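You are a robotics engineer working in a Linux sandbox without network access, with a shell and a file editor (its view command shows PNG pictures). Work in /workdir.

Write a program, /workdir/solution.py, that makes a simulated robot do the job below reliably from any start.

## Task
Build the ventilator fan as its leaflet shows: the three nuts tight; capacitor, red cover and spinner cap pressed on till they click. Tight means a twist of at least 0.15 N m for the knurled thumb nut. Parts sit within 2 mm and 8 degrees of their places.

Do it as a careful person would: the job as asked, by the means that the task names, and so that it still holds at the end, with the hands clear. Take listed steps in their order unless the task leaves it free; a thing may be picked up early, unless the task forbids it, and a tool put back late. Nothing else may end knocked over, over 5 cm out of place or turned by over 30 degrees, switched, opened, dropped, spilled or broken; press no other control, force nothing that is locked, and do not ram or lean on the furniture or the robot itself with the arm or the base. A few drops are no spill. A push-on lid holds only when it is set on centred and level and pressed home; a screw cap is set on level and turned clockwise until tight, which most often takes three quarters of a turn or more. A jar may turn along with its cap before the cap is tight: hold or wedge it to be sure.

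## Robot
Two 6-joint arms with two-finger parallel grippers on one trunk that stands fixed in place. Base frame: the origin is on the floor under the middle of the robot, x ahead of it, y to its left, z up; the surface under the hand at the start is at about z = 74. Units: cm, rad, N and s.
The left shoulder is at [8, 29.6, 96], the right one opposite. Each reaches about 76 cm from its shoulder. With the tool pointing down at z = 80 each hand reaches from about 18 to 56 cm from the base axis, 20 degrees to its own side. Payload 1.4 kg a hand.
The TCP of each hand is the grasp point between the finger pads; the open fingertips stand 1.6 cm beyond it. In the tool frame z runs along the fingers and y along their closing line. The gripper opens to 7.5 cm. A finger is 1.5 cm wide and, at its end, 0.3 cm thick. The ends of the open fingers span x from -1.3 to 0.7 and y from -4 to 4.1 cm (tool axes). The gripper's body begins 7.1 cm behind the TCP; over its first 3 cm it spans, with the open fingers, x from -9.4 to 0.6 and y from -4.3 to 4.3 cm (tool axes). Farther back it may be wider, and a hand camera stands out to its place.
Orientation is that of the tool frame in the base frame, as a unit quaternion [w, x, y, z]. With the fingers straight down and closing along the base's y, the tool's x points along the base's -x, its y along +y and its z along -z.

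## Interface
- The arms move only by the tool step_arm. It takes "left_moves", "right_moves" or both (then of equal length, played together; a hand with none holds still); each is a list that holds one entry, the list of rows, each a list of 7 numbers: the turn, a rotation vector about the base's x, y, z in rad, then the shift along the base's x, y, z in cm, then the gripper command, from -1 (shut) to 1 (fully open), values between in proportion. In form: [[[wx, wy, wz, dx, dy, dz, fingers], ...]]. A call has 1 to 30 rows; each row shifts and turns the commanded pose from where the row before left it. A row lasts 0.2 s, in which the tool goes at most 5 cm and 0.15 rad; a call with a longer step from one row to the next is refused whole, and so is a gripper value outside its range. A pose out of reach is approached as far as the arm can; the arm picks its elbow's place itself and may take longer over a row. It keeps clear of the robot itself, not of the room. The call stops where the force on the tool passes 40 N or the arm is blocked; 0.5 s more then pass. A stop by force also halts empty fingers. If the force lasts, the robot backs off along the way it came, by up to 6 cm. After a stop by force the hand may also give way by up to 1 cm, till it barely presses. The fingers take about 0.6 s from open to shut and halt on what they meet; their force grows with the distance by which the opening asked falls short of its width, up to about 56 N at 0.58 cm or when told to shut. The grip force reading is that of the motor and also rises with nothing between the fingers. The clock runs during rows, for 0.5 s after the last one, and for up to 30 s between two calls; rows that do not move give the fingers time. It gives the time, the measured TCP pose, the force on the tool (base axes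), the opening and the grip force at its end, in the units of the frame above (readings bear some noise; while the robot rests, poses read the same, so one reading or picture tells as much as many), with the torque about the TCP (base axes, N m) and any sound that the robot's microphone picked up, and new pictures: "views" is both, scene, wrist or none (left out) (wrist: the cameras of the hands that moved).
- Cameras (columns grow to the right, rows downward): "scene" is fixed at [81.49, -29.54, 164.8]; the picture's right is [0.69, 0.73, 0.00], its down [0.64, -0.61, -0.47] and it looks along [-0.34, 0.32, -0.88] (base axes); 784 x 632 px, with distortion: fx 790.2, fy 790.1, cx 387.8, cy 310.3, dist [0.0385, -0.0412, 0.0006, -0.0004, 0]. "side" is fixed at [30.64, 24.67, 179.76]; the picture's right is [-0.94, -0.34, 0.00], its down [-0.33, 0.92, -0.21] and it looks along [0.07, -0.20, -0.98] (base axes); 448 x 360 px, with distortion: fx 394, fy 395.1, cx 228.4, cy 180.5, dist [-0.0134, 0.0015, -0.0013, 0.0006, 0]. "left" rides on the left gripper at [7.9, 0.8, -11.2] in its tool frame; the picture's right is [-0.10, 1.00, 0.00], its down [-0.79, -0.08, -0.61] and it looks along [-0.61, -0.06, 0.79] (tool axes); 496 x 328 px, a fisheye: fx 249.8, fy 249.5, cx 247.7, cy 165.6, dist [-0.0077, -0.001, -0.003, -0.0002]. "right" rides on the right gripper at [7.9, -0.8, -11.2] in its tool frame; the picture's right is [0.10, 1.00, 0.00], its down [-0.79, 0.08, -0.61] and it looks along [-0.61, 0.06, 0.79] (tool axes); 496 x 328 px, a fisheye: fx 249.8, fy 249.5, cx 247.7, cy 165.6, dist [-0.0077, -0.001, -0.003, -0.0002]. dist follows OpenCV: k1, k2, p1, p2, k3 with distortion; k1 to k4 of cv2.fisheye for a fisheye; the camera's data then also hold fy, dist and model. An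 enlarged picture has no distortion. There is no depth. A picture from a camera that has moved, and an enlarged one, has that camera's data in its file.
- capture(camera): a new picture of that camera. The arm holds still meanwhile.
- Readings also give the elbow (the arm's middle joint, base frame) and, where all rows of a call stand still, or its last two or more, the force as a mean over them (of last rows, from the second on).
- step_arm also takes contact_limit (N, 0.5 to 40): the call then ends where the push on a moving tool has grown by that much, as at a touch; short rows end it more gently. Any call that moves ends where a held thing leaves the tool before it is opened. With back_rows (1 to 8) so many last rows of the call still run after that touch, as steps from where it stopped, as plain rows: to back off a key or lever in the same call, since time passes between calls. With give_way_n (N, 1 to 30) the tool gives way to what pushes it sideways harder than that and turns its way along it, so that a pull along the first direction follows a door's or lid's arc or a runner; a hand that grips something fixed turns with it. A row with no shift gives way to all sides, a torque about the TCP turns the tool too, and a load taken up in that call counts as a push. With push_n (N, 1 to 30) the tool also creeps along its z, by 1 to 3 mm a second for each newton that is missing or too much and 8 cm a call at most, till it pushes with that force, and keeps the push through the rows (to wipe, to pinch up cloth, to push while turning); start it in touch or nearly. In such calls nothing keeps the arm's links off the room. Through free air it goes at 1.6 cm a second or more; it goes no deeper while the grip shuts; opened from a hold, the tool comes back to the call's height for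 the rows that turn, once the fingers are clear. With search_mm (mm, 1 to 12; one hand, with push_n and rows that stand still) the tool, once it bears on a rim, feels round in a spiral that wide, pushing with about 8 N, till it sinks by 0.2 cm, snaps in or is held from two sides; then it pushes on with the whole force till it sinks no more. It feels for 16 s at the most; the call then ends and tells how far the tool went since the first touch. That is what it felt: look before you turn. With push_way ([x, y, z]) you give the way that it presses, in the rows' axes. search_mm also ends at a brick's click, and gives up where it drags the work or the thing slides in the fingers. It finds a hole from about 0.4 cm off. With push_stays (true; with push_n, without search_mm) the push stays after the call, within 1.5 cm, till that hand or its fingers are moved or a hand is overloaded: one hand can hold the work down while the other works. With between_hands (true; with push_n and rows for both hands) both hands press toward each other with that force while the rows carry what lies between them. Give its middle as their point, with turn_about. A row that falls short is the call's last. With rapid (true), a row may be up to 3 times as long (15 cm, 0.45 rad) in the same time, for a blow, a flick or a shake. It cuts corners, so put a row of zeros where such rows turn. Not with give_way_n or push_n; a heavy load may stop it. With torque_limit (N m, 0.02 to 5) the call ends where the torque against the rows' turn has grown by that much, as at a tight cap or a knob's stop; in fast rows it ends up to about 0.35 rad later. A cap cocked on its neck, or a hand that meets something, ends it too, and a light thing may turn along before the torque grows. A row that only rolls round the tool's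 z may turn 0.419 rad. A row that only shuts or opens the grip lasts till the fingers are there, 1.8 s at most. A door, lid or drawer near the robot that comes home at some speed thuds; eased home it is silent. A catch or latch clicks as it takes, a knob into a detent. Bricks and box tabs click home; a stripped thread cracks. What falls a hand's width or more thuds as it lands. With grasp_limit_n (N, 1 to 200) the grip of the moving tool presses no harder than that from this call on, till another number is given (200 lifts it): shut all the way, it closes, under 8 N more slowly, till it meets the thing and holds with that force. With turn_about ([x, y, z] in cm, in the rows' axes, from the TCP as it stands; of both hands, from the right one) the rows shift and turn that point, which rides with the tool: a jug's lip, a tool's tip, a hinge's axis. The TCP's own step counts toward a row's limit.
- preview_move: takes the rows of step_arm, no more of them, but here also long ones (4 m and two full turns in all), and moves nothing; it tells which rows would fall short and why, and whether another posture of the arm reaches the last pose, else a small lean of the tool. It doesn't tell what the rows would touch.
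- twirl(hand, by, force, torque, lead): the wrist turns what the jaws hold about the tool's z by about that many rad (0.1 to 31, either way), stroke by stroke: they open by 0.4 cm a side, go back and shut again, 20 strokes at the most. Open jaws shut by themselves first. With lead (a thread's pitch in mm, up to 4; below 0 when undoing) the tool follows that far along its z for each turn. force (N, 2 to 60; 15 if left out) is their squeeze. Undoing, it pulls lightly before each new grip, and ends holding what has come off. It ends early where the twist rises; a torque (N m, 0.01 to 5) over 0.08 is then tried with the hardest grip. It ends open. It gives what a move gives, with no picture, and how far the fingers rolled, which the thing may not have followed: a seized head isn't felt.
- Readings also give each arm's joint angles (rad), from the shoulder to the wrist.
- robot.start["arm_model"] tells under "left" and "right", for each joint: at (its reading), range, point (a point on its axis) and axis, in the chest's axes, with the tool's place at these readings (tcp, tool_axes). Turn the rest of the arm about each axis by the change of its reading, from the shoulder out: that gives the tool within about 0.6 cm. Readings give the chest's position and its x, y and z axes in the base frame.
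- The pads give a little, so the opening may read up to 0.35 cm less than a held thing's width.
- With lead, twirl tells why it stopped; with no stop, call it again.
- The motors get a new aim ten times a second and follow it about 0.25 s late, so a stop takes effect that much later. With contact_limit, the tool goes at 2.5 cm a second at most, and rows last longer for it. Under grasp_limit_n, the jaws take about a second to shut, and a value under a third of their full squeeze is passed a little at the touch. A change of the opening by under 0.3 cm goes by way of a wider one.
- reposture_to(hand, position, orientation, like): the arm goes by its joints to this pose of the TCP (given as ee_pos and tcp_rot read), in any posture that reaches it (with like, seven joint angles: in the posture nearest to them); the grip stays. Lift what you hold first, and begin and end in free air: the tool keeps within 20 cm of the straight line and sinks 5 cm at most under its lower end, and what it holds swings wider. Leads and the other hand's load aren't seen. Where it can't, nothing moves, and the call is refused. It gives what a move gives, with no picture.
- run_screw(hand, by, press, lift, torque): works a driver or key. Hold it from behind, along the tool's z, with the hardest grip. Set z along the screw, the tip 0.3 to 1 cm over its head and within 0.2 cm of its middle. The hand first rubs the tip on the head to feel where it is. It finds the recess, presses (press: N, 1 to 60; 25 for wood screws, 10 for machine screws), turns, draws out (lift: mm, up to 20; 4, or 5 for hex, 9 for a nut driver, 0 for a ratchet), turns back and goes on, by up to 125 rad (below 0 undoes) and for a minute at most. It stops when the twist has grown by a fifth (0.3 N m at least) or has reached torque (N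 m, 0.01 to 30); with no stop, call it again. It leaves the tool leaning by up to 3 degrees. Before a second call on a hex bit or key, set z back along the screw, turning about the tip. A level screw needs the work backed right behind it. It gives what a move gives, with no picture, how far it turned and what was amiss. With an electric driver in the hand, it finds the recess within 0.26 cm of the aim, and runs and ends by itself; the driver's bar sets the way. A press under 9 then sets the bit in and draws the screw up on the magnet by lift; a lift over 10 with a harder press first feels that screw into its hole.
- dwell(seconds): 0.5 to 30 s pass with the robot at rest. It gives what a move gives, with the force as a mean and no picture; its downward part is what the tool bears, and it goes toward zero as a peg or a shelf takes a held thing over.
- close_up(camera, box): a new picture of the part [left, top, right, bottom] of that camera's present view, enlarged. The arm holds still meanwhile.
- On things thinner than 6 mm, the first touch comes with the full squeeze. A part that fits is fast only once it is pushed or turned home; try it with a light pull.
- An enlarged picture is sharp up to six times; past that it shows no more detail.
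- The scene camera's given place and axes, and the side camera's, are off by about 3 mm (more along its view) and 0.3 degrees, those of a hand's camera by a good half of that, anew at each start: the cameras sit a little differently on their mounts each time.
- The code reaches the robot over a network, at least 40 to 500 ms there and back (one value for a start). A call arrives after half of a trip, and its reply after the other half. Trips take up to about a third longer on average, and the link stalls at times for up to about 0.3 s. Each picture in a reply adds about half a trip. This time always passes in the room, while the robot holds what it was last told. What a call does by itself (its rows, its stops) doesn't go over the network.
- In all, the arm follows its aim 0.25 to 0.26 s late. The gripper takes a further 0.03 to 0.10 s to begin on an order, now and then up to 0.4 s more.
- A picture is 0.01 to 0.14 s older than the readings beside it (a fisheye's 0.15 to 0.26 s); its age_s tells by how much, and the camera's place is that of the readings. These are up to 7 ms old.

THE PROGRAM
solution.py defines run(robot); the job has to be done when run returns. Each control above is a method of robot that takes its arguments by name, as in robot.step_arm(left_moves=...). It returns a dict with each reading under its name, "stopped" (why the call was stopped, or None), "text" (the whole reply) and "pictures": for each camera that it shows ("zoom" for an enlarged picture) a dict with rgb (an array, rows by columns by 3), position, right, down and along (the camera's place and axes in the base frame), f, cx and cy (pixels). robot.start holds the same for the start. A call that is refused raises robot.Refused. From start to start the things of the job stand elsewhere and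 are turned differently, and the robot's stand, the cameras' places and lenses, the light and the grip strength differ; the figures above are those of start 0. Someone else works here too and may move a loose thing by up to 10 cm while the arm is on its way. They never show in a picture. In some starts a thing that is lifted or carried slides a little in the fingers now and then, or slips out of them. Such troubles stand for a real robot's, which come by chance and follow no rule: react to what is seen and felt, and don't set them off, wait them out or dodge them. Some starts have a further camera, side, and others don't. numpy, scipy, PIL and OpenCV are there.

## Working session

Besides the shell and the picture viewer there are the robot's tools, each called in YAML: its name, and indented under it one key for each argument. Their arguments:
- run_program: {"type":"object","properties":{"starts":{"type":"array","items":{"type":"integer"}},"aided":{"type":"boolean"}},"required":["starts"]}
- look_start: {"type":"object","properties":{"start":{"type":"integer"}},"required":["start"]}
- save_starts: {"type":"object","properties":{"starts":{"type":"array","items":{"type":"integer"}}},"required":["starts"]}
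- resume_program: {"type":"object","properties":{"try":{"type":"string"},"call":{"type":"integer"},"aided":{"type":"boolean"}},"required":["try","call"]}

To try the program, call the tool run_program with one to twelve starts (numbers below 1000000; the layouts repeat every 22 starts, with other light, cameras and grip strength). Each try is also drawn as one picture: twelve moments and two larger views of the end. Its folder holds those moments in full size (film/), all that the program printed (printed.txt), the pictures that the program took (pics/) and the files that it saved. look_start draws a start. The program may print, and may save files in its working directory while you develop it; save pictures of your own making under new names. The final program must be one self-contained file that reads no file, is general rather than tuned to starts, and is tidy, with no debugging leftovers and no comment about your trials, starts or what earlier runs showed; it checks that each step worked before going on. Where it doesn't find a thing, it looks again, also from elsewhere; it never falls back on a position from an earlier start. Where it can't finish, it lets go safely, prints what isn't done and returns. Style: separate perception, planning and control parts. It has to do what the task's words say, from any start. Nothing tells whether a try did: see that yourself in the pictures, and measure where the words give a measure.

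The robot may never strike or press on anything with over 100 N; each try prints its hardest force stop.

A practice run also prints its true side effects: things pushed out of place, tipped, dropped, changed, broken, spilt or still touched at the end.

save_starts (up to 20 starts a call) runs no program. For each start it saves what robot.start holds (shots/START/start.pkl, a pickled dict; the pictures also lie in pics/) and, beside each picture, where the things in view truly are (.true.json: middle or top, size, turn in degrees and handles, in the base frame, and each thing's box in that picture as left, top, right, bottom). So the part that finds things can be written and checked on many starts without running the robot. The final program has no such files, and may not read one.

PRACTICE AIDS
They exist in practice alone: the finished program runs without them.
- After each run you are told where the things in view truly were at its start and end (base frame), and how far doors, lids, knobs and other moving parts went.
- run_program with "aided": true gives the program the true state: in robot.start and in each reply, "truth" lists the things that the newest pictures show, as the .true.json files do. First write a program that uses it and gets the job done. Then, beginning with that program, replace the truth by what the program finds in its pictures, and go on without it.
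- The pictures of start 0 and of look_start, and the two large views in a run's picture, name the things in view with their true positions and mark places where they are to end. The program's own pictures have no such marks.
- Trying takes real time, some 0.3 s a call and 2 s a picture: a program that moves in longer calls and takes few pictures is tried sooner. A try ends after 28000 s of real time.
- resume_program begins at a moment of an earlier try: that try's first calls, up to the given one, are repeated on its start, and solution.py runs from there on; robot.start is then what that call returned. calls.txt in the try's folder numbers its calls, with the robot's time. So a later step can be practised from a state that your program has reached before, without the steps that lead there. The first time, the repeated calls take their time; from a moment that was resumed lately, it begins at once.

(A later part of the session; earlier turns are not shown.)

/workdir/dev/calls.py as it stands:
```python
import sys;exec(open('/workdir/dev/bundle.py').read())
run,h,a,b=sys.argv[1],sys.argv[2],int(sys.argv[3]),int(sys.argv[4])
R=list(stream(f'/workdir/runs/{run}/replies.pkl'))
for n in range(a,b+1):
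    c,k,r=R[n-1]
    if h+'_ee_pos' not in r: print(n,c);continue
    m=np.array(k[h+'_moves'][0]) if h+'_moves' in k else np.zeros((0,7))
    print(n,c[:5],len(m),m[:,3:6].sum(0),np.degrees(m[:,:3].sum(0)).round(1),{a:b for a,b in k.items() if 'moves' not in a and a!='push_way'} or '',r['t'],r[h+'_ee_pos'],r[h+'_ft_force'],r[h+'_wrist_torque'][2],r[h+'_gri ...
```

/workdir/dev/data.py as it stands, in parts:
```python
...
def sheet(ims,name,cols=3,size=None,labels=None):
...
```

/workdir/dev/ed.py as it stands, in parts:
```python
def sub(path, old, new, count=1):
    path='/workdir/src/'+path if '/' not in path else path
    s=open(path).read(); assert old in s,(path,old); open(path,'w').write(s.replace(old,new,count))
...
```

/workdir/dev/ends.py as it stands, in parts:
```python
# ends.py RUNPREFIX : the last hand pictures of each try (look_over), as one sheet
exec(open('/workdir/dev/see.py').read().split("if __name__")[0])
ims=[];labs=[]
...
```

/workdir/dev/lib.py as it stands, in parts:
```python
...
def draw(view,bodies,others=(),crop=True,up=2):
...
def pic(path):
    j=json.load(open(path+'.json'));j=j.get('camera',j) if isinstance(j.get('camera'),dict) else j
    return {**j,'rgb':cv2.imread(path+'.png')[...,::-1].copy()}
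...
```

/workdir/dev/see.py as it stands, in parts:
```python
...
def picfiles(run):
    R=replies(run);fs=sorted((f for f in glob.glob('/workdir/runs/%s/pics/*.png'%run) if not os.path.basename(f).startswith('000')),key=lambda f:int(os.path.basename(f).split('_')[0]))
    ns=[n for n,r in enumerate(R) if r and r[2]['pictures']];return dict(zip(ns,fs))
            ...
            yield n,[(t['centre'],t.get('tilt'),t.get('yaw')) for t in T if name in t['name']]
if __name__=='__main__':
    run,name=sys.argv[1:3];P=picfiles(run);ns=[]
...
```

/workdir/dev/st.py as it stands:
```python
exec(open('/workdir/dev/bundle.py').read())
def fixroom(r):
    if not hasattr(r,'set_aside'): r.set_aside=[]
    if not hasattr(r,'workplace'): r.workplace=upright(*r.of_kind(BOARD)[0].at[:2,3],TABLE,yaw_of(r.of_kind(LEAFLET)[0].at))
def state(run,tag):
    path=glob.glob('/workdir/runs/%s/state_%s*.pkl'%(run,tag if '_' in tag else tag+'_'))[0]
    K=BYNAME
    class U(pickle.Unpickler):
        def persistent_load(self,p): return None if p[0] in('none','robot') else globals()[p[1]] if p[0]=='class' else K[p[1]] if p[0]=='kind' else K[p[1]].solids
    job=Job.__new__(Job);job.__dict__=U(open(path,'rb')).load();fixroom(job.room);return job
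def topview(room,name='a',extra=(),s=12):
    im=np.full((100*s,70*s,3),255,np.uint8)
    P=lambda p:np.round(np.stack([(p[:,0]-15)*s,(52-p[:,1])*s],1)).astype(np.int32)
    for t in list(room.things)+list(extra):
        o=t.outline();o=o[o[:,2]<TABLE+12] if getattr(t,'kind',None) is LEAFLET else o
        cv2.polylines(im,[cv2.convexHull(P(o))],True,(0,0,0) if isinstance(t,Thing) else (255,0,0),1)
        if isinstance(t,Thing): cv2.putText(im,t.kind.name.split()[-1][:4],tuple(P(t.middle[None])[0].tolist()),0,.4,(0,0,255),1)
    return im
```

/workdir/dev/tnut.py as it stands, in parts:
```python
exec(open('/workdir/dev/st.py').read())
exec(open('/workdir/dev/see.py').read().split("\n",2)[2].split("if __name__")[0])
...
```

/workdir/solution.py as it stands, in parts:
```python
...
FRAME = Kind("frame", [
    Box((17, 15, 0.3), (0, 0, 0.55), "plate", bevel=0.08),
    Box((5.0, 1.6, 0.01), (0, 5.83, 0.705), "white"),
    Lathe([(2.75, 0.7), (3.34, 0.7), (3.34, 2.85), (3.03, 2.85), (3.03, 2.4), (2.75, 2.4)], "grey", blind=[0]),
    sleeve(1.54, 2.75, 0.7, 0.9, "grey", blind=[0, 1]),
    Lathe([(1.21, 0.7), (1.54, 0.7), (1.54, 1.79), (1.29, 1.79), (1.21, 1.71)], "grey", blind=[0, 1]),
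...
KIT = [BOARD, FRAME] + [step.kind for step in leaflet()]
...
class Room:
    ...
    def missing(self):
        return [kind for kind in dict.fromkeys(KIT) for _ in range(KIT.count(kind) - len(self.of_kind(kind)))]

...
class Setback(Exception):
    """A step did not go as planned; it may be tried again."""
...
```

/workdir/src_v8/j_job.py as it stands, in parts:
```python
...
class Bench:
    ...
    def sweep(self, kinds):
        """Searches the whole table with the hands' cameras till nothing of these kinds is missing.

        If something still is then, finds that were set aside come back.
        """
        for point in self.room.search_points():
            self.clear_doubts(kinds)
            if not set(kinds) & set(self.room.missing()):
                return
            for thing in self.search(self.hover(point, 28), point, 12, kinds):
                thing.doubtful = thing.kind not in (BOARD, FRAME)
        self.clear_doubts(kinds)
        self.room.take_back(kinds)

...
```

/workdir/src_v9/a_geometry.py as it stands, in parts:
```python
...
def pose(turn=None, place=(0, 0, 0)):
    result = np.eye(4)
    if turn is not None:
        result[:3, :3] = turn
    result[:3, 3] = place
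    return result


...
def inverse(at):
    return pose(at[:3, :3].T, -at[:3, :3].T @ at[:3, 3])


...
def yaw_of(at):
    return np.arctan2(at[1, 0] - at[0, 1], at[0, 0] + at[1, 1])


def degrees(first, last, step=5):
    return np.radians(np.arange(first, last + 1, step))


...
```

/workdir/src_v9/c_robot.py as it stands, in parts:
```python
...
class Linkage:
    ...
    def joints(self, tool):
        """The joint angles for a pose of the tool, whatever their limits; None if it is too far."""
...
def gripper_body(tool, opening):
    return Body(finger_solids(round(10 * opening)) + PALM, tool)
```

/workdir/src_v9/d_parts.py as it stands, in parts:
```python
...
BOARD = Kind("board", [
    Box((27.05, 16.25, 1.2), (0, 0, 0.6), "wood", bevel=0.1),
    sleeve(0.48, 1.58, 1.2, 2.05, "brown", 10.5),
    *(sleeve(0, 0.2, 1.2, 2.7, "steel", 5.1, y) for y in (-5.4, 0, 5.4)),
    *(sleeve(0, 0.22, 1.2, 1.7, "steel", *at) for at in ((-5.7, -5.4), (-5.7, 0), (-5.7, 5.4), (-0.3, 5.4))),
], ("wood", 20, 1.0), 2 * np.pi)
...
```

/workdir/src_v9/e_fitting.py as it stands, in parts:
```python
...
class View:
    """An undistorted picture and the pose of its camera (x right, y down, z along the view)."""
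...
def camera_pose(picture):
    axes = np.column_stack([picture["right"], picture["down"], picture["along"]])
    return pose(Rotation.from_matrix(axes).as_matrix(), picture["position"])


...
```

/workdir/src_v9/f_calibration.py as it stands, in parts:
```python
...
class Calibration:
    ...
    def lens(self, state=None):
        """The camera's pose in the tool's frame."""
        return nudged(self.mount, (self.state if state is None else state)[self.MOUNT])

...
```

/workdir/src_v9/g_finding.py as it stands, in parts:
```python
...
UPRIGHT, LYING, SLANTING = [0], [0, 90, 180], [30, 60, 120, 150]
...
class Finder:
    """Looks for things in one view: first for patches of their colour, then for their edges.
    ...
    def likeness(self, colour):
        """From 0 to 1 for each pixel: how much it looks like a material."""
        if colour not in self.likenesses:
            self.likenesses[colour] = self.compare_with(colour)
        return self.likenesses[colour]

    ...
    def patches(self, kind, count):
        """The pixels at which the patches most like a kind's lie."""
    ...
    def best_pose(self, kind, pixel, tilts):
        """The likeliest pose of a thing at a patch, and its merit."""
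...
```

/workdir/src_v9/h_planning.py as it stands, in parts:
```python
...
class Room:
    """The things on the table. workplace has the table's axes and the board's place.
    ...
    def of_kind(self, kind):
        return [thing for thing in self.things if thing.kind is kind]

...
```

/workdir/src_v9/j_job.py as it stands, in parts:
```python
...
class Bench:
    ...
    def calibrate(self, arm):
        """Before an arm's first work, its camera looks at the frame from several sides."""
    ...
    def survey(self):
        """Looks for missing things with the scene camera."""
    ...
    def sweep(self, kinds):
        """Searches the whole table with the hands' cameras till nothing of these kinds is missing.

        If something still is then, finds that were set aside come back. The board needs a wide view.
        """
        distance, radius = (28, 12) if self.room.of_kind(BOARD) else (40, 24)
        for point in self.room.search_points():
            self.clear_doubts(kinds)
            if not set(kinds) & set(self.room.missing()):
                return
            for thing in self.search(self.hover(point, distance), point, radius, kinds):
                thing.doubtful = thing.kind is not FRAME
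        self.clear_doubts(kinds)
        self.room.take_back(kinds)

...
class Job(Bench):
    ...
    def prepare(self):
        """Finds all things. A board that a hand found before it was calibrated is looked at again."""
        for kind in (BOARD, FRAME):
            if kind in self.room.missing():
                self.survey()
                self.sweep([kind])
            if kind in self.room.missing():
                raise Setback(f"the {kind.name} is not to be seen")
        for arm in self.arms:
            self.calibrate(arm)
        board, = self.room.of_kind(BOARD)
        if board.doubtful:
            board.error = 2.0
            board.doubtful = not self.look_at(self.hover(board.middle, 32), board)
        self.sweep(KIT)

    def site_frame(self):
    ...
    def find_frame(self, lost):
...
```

View /workdir/v/see.jpg

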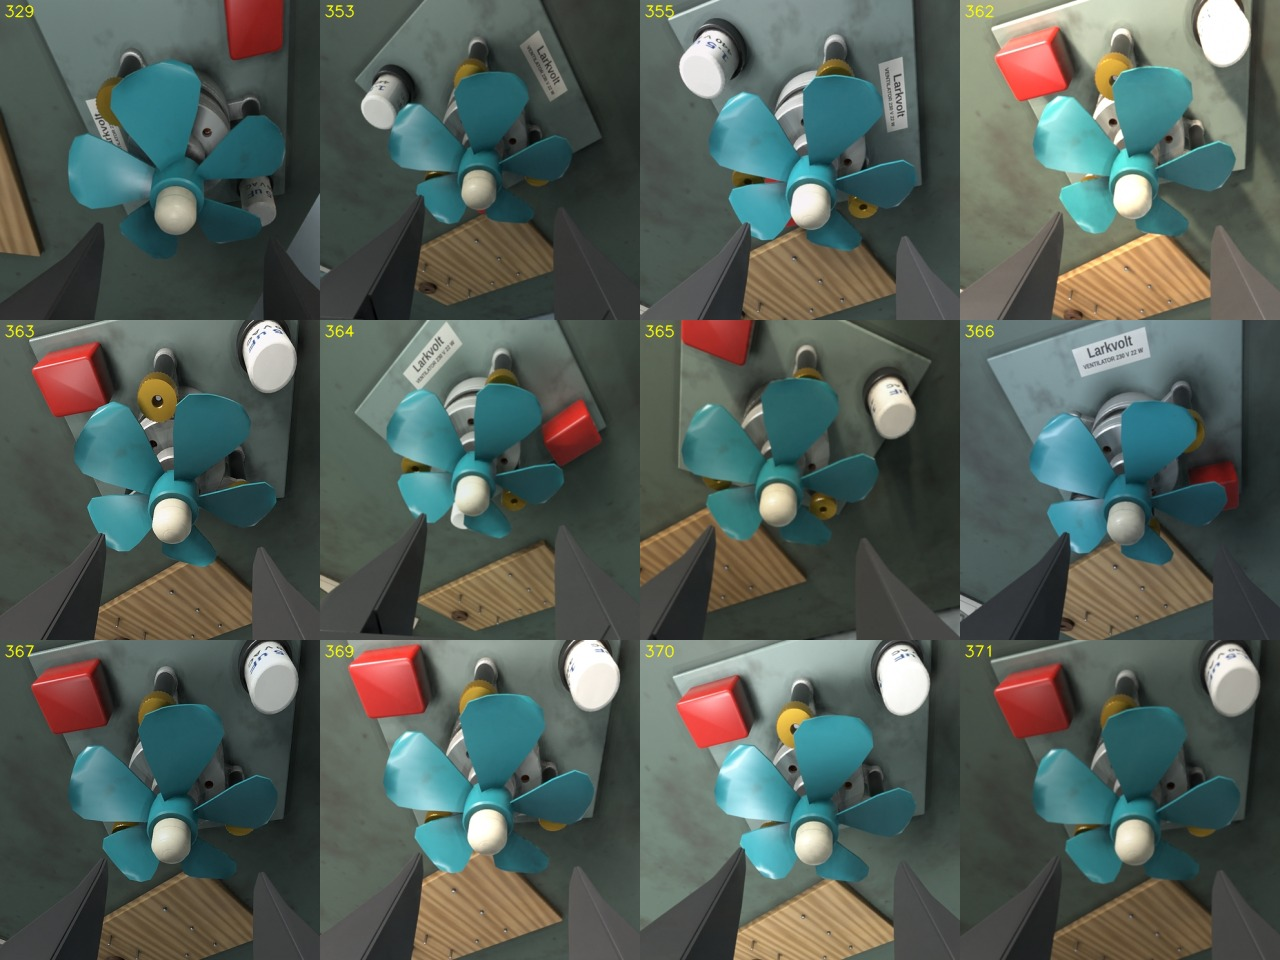

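```bash
cd /workdir && awk '$1>=40 && $1<=56' runs/024_start355/trace.txt | cut -c1-260; python3 dev/calls.py 024_start355 left 44 53 | cut -c1-170; echo; awk '$1>=448 && $1<=464' runs/024_start362/trace.txt | cut -c1-150; python3 dev/calls.py 024_start362 right 455 461 | cut -c1-190; echo; awk '$1>=336 && $1<=350' runs/024_start370/trace.txt | cut -c1-150; python3 dev/calls.py 024_start370 left 341 348 | cut -c1-190
```

```text
40 89    fit capacitor s0.58 sh1.00 d [ 0.07  0.   -0.11] [ 0.1 -0.   0.3] chi0
40 89   search L [51.23 28.63 75.25] 6.76 [capacitor] -> [capacitor[51.  25.5 75.2] T89]
40 89  reconsider rotor[61.8 27.  75.6] T89
40 89   hover [61.43 32.01 75.64] 22 0.00
43 94    fit rotor s0.02 sh1.00 d [1.32 1.95 1.01] [-15.6  10.6  -0.2] chi5
43 94   search L [61.43 32.01 75.64] 9.64 [rotor] -> []
44 94   fit rotor s0.24 sh1.00 d [ 1.45 -0.71  0.11] [-0.   0.  -0.3] chi6
44 94   hover [62.5  31.51 75.65] 22 0.90
46 103   fit rotor s0.28 sh1.00 d [ 0.08 -0.01  0.09] [-0.2 -0.  -0.5] chi0
48 103    fit rotor s0.33 sh1.00 d [-0.1  -0.06  0.17] [-0.8 -0.1 -0.3] chi1
48 103   search L [62.5  31.51 75.65] 9.64 [rotor] -> [rotor[62.9 26.5 75.7] T91]
48 103  reconsider cap[35.9 21.3 75.1] T89
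48 103   hover [36.45 20.41 75.1 ] 22 0.00
49 112    !! step_arm stopped in row 13 (left hand): the arm was blocked; the commanded pose is now the measured one
49 112    SETBACK the left arm was stopped on its way: stopped in row 13 (left hand): the arm was blocked; the commanded pose is now the measured one
49 112 recover 
50 114  find_frame False
50 114 calibrate L
50 114 calibrate R
50 114 sweep [board,frame,capacitor,fuse carrier,red cover,tube,tube,tube,bearing,stator,rotor,nylon spacer,bearing,end shield,nut,nut,nut,collar,propeller,spinner cap]
50 114  reconsider cap[35.9 21.3 75.1] T89
50 114   hover [36.45 20.41 75.1 ] 22 0.00
52 116   fit board s0.42 sh0.83 d [-0.38 -0.28  0.12] [-0.1 -0.1  0. ] chi1
55 116    fit spinner cap s0.66 sh1.00 d [-0.01  0.    0.01] [-0.3  0.  -0.3] chi0
55 116   search L [36.45 20.41 75.1 ] 5.11 [spinner cap] -> [cap[36.5 20.4 74.7] T35]
55 116   hover [35.88 20.34 75.48] 22 0.90
44 close_up
45 step_ 10 [-1.   -1.73  1.19] [ 4.5 -1.5 51.1]  103.4 [56.89, 29.52, 88.0] [-0.5, -0.1, 0.0] -0.04 7.5 
46 close_up
47 close_up
48 close_up
49 step_ 13 [-21.87  -9.    -1.43] [ -4.6   3.6 -70.3]  112.1 [33.7, 21.2, 85.03] [-3.7, 1.1, -2.0] -0.01 7.5 stopped in row 13 (left hand): the arm was blocked; the comm
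50 step_ 7 [ 0.08 -0.03  5.21] [-0. -0. -0.]  114.4 [34.46, 20.94, 90.39] [0.5, 0.8, -1.8] 0.0 7.5 
51 step_ 5 [ 0.59 -0.45 -3.81] [-1.1 -1.1 -0.7]  116.2 [35.08, 20.49, 87.18] [1.4, 0.8, 1.2] 0.01 7.5 
52 close_up
53 close_up

448 672      z 81.24 F [1.7, 1.3, 6.0]
451 675    fit frame s0.51 sh0.45 d [ 0.01 -0.07 -0.01] [0. 0. 0.] chi0
452 675    fit stator s0.28 sh1.00 d [-0.03  0.03  0.34] [-2.7  1.   0. ] chi4
452 675   misfit -> 0.34 0.05
452 675   press_home 0.34 12
458 683    close_in 5 [0.   0.03 0.01] 0.3
458 683    push 12 3.00
459 686     !! step_arm stopped in row 13 (right hand): the force on the tool passed its limit at 40 N (the readings are from after the stop); the com
460 688      z 80.75 F [1.8, 0.7, 3.9]
462 690    fit frame s0.52 sh0.45 d [ 0.01 -0.01  0.  ] [ 0.  0. -0.] chi0
463 690    fit stator s0.35 sh0.85 d [-0.06  0.04 -0.05] [-0.2  0.8  0.1] chi1
463 690   misfit -> -0.05 0.02
463 690  secure -> True
463 690 DONE stator cpu 64
463 690 fit
463 690  take Fitting L rotor[50.5 27.5 75.2] cost 0.1 tilt0 w0.8 o2.4
455 step_ 3 [-0.08 -0.12 -0.49] [-0.2  0.4  0.1]  679.1 [32.87, -0.19, 83.47] [-0.3, -0.2, 1.5] 0.03 4.33 
456 step_ 3 [-0.01  0.01 -0.49] [-0.  0.  0.]  680.3 [32.92, -0.16, 83.05] [-0.1, -0.7, 1.7] 0.0 4.33 
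457 step_ 3 [-0.04 -0.02 -0.52] [-0.  0.  0.]  681.5 [32.86, -0.2, 82.45] [1.9, 2.6, 0.9] 0.03 4.33 
458 step_ 3 [ 0.01  0.03 -0.43] [-0.  0.  0.]  682.7 [32.84, -0.24, 82.01] [-0.9, -0.7, 0.3] -0.01 4.33 
459 step_ 15 [0. 0. 0.] [0. 0. 0.] {'push_n': 12} 685.8 [32.85, -0.1, 81.23] [0.6, -0.3, -0.4] 0.02 4.33 stopped in row 13 (right hand): the force on the tool passed its limit at 40 N (the r
460 step_ 10 [0. 0. 0.] [0. 0. 0.] {'push_n': 1} 688.4 [32.93, 0.03, 81.1] [1.8, 0.7, 3.9] 0.0 4.3 
461 step_ 5 [-0.05 -0.32  3.3 ] [-0.4  0.5  0.1]  690.0 [32.79, -0.32, 83.18] [-0.5, 0.6, -0.8] 0.0 4.35 

344 498   close_in 8 [ 0.28  0.01 -0.08] 0.5
345 499   unload 1 F [-10.7, -2.4, 6.1]
346 500   !! step_arm stopped in row 1 (left hand): the force on the tool passed its limit at 40 N (the readings are from after the stop); the command
348 503   SETBACK the fingers missed the tube
348 503 recover 
349 507  find_frame False
349 507 fit
349 507  reconsider tube[39.  31.9 74.6] T90
349 507   hover [40.94 32.46 74.63] 22 0.00
341 step_ 3 [ 0.24  0.05 -0.35] [ 0.  0. -0.]  494.3 [38.64, 31.98, 75.83] [-2.3, -0.6, 1.2] 0.0 2.77 
342 step_ 3 [ 0.36  0.04 -0.24] [ 0. -0. -0.]  495.4 [38.7, 32.02, 75.73] [-4.8, -1.8, 8.5] 0.09 2.77 
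343 step_ 3 [ 0.29  0.01 -0.13] [ 0. -0. -0.]  496.6 [38.72, 32.01, 75.71] [-9.8, -1.4, 11.4] 0.05 2.77 
344 step_ 3 [ 0.27  0.03 -0.14] [ 0. -0. -0.]  497.8 [38.73, 32.02, 75.69] [-13.2, -3.3, 15.6] 0.08 2.77 
345 step_ 2 [0.  0.  0.4] [0. 0. 0.]  498.8 [38.73, 32.02, 75.74] [-10.7, -2.4, 6.1] 0.06 2.77 
346 step_ 2 [0. 0. 0.] [0. 0. 0.]  499.6 [38.97, 32.03, 75.88] [0.9, -0.8, 2.0] 0.03 1.81 stopped in row 1 (left hand): the force on the tool passed its limit at 40 N (the readings are from 
347 step_ 2 [0. 0. 0.] [0. 0. 0.]  501.7 [38.93, 31.98, 75.85] [0.8, 0.1, -0.4] -0.02 2.79 
348 step_ 5 [-3.19 -0.8   2.21] [-0.6  0.5 -0.2]  503.2 [35.74, 31.25, 77.88] [-0.1, 1.4, -1.4] -0.03 2.79 
```

```bash
cd /workdir && export OPENBLAS_NUM_THREADS=1; cat > /tmp/t.py <<'E'
exec(open('/workdir/dev/see.py').read().split("if __name__")[0])
P=picfiles('024_start329');ims=[]
for n in (25,27,29,31,80):
    p=pic(P[n][:-4]);p.update({k:np.array(v) for k,v in p.items() if k in('position','right','down','along')})
    view=View(p);room=Room(np.array([58.7,-19.2,74]))
    tool=view.at@inverse(pose(np.column_stack([[0.10,1,0],[-0.79,0.08,-0.61],[-0.61,0.06,0.79]]),(7.9,-0.8,-11.2)))
    f=Finder(view,room,gripper_body(tool,7.5));px=f.patches(BOARD,8)
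    out=[f.best_pose(BOARD,x,UPRIGHT) for x in px]
    print(n,view.size,view.f,[(x.round(),t and t.at[:2,3].round(1),t and round(np.degrees(yaw_of(t.at))),round(m,2)) for x,(t,m) in zip(px,out)])
    best=max(out,key=lambda o:o[1],default=(None,0))[0]
    ims.append(draw(view,[best],crop=False,up=1) if best else view.rgb)
    ims.append(np.dstack([np.uint8(255*f.likeness('wood'))]*3))
sheet(ims,'see',4,320)
E
python3 /tmp/t.py
```

```text
25 [496 496] 343.2 [(array([340., 204.]), array([ 59.8, -13.3]), 132, 0.11)]
27 [496 496] 362.9 [(array([269., 204.]), array([ 60.7, -14. ]), -45, 0.19)]
29 [496 496] 330.2 [(array([479., 197.]), array([53.4, -5.5]), 132, 0.12)]
31 [496 496] 347.4 [(array([314., 273.]), array([ 58.9, -14.2]), -45, 0.09)]
80 [496 496] 346.3 [(array([346., 220.]), array([ 59.7, -13.3]), 133, 0.1)]
```

View /workdir/v/see.jpg

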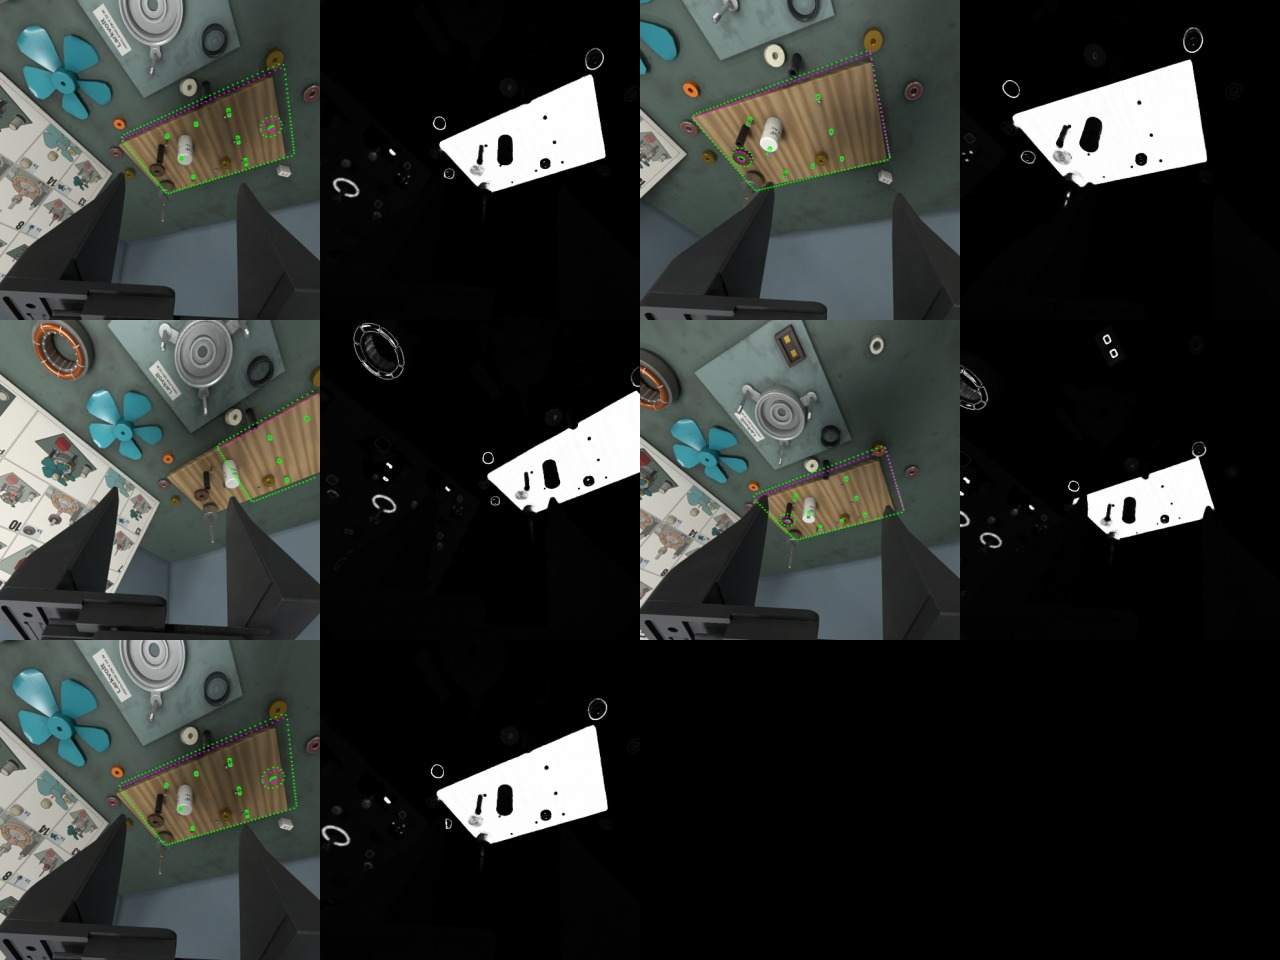

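```bash
cd /workdir && export OPENBLAS_NUM_THREADS=1; cat > /tmp/t.py <<'E'
exec(open('/workdir/dev/st.py').read())
exec(open('/workdir/dev/see.py').read().split("\n",2)[2].split("if __name__")[0])
P=picfiles('024_start329');job=state('024_start329','p');arm=job.arms[1]
print('true-ish board',job.room.of_kind(BOARD)[0].at[:2,3])
for n in (25,27,29,31,80):
    p=pic(P[n][:-4]);p.update({k:np.array(v) for k,v in p.items() if k in('position','right','down','along')})
    q=arm.linkage.joints(camera_pose(p)@inverse(arm.calibration.mount));tool=arm.calibration.tool(q)
    view=View(p,tool@arm.calibration.lens());room=Room(np.array([58.7,-19.2,74]))
    f=Finder(view,room,gripper_body(tool,7.5));px=f.patches(BOARD,8)
    out=[f.best_pose(BOARD,x,UPRIGHT) for x in px]
    print(n,[(t and t.at[:2,3].round(1),t and round(np.degrees(yaw_of(t.at))),round(m,2)) for x,(t,m) in zip(px,out)])
E
python3 /tmp/t.py; sed -n 1,31p src/h_planning.py; sed -n 40,79p src/h_planning.py; sed -n 102,122p src/h_planning.py
```

```text
true-ish board [ 60.71 -13.86]
25 [(array([ 60.7, -13.6]), -48, 0.37)]
27 [(array([ 60.5, -13.6]), -47, 0.38)]
29 [(array([54.2, -6.8]), 132, 0.17)]
31 [(array([ 60.8, -13.6]), -47, 0.28)]
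80 [(array([ 60.6, -13.6]), -48, 0.4)]
# ======================================================================================
# Planning: the room, and clearances in it
# ======================================================================================

# In the table's axes, from the board: the wall, the next workplace, and the corners of the part with things on it.
WALL, NEIGHBOUR, SPREAD = 26.3, -71.0, np.array([(-38, -66), (30, 26.6)])


def off_stand(points):
    """How far points lie ahead of the robot's stand or beside it."""
    return np.maximum(points[..., 0] - 18.5, np.abs(points[..., 1]) - 43)


class Room:
    """The things on the table. workplace has the table's axes and the board's place.

    focus is the point at which the scene camera looks. ruled_out are finds that proved false, and set_aside
    those that may be true if nothing better turns up.
    """

    def __init__(self, focus):
        self.focus, self.things, self.ruled_out, self.set_aside = focus, [], [], []
        self.workplace, self.last_missed = upright(52, 14, TABLE), None

    @property
    def frame(self):
        return self.of_kind(FRAME)[0]

    def of_kind(self, kind):
        return [thing for thing in self.things if thing.kind is kind]

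    def without(self, *things):
        return [thing for thing in self.things if thing not in things]

    def cleared_of(self, *things):
        """The room as it would be without some things."""
        room = copy.copy(self)
        room.things = self.without(*things)
        return room

    def around(self, thing):
        """The things that stand in the same column as a thing."""
        return [other for other in self.without(thing) if norm((other.middle - thing.middle)[:2]) < 1]

    def rule_out(self, thing, for_good):
        self.things.remove(thing)
        (self.ruled_out if for_good else self.set_aside).append(thing)
        self.last_missed = thing.middle

    def is_ruled_out(self, thing):
        return any(other.kind is thing.kind and norm(other.middle - thing.middle) < 2
                   for other in self.ruled_out + self.set_aside)

    def take_back(self, kinds):
        """Lets finds that were set aside stand for missing things, those first that were tried least."""
        for thing in sorted(self.set_aside, key=lambda thing: thing.misses):
            if thing.kind in kinds and thing.kind in self.missing():
                self.set_aside.remove(thing)
                self.things.append(thing)
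                thing.doubtful, thing.misses = False, 0

    def local(self, points):
        """Where points lie in the workplace."""
        return (points - self.workplace[:3, 3]) @ self.workplace[:3, :2]

    def holds(self, points, margin=0.0):
        """Whether points lie over the part of the table where things may be."""
        local = self.local(points)
        inside = ((local > SPREAD[0] - margin) & (local < SPREAD[1] + margin)).all(-1)
        return (inside if self.of_kind(BOARD) else norm(points[..., :2]) < 85) & (off_stand(points) > 2 - margin)

    def bounds_clearance(self, points):
        """How far some points stay from the workplace's sides, and from the table and the robot's stand."""
        across, height = self.local(points)[:, 1], points[:, 2] - TABLE
        return (min(WALL - across.max(), across.min() - NEIGHBOUR),
                min(height.min(), np.maximum(off_stand(points), height - 14).min()))


def clearance(body, corners, things):
    """How far a body with these corners stays from some things; exact up to about 2 cm."""
    low, high = corners.min(0) - 2, corners.max(0) + 2
    least, clouds = 2.0, []
    for thing in things:
        size = thing.kind.radius + thing.kind.height / 2
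        if (thing.middle + size > low).all() and (thing.middle - size < high).all():
            cloud = carry(thing.at, thing.kind.cloud)
            clouds.append(cloud[((cloud > low) & (cloud < high)).all(1)])
            if thing.kind.radius > 2.5:
                least = min(least, thing.distance(corners).min())
    if clouds and len(points := np.vstack(clouds)):
        least = min(least, body.distance(points).min())
    return least
```

```bash
cd /workdir && export OPENBLAS_NUM_THREADS=1; rm -rf src_v10 && cp -r src src_v10; cat > /tmp/e.py <<'E'
exec(open('dev/ed.py').read())
s=open(J).read()
a=s.index('        """Finds all things. A board that');b=s.index('        self.sweep(KIT)\n')
s=s[:a]+'''        """Finds all things. The hands are calibrated on the frame before they look for anything else."""
        if BOARD in self.room.missing():
            self.survey()
        self.find_frame(lost=False)
        for arm in self.arms:
            self.calibrate(arm)
        self.sweep([BOARD])
        if BOARD in self.room.missing():
            raise Setback("the board is not to be seen")
'''+s[b:]
open(J,'w').write(s)
sub(J,"thing.doubtful = thing.kind is not FRAME","thing.doubtful = thing.kind not in (BOARD, FRAME)")
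sub(J,"The board needs a wide view.","Till the board is known, the view is wide.")
E
python3 /tmp/e.py; diff src_v10/j_job.py src/j_job.py; (STEPS=1 timeout 200 python3 dev/mock.py 284 2>&1 | tail -3 | cut -c1-200); ./build.sh; python3 -m py_compile solution.py; awk 'length>120' solution.py | wc -l; python3 dev/unused.py | grep -v "^arg"; grep -n "open(\|pickle\|truth\|import os\|time\." solution.py; tail -22 solution.py; cp solution.py solution_plain_a.bak
```

```text
284 t161 calls 64 pics 34 cpu 4  SITE:fraL[33.  4.] UP:capR24 capR 
3057 solution.py
0
def run
2077:def room_to_open(room, arm, opening):
2394:            if abs(opening - arm.opening) > 0.3 and (q := room_to_open(self.room, arm, opening)) is not None:
2728:        """Lowers the held part to a height over its seat, a little at a time. It tells whether it got there."""
                return True
            except (Setback, np.linalg.LinAlgError, QhullError) as setback:
                print(f"Setback: {setback}.")
                self.setback = setback
        return False

    def build(self):
        if self.attempt(self.prepare):
            self.attempt(self.site_frame)
            for _ in range(len(self.steps) + 4):
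                if not self.undone or not self.attempt(self.fit, tries=10):
                    break
            if not self.undone:
                self.attempt(self.look_over)
        self.attempt(self.park, *self.arms)


def run(robot):
    job = Job(robot)
    job.build()
    names = ", ".join(step.kind.name for step in job.undone)
    print(f"Not done: {names}." if names else "The fan is built.")
Traceback (most recent call last):
  File "/tmp/e.py", line 2, in <module>
    s=open(J).read()
      ~~~~^^^
FileNotFoundError: [Errno 2] No such file or directory: 'j_job.py'
```

```bash
cd /workdir && export OPENBLAS_NUM_THREADS=1; cat dev/ed.py; sed -i "s|open(J)|open('src/'+J)|; s|open(J,'w')|open('src/'+J,'w')|" /tmp/e.py; python3 /tmp/e.py; diff src_v10/j_job.py src/j_job.py; diff -rq src_v8 src; (STEPS=1 timeout 200 python3 dev/mock.py 284 2>&1 | tail -3 | cut -c1-200); ./build.sh; python3 -m py_compile solution.py; awk 'length>120' solution.py | wc -l; grep -n "QhullError" solution.py; cp solution.py solution_plain_a.bak
```

```text
def sub(path, old, new, count=1):
    path='/workdir/src/'+path if '/' not in path else path
    s=open(path).read(); assert old in s,(path,old); open(path,'w').write(s.replace(old,new,count))
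def between(path, a, b, new):
    path='/workdir/src/'+path if '/' not in path else path
    s=open(path).read(); i=s.index(a); j=s.index(b,i) if b else len(s); open(path,'w').write(s[:i]+new+s[j:])
G,H,I,J,D,F,E_='g_finding.py','h_planning.py','i_arm.py','j_job.py','d_parts.py','f_calibration.py','e_fitting.py'
130c130
<         If something still is then, finds that were set aside come back. The board needs a wide view.
---
>         If something still is then, finds that were set aside come back. Till the board is known, the view is wide.
138c138
<                 thing.doubtful = thing.kind is not FRAME
---
>                 thing.doubtful = thing.kind not in (BOARD, FRAME)
555,561c555,558
<         """Finds all things. A board that a hand found before it was calibrated is looked at again."""
<         for kind in (BOARD, FRAME):
<             if kind in self.room.missing():
<                 self.survey()
<                 self.sweep([kind])
<             if kind in self.room.missing():
<                 raise Setback(f"the {kind.name} is not to be seen")
---
>         """Finds all things. The hands are calibrated on the frame before they look for anything else."""
>         if BOARD in self.room.missing():
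>             self.survey()
>         self.find_frame(lost=False)
564,567c561,563
<         board, = self.room.of_kind(BOARD)
<         if board.doubtful:
<             board.error = 2.0
<             board.doubtful = not self.look_at(self.hover(board.middle, 32), board)
---
>         self.sweep([BOARD])
>         if BOARD in self.room.missing():
>             raise Setback("the board is not to be seen")
Files src_v8/a_geometry.py and src/a_geometry.py differ
Files src_v8/d_parts.py and src/d_parts.py differ
Files src_v8/f_calibration.py and src/f_calibration.py differ
Files src_v8/h_planning.py and src/h_planning.py differ
Files src_v8/j_job.py and src/j_job.py differ
284 t161 calls 64 pics 34 cpu 4  SITE:fraL[33.  4.] UP:capR24 capR 
3053 solution.py
0
15:from scipy.spatial import ConvexHull, QhullError
3033:            except (Setback, np.linalg.LinAlgError, QhullError) as setback:
```

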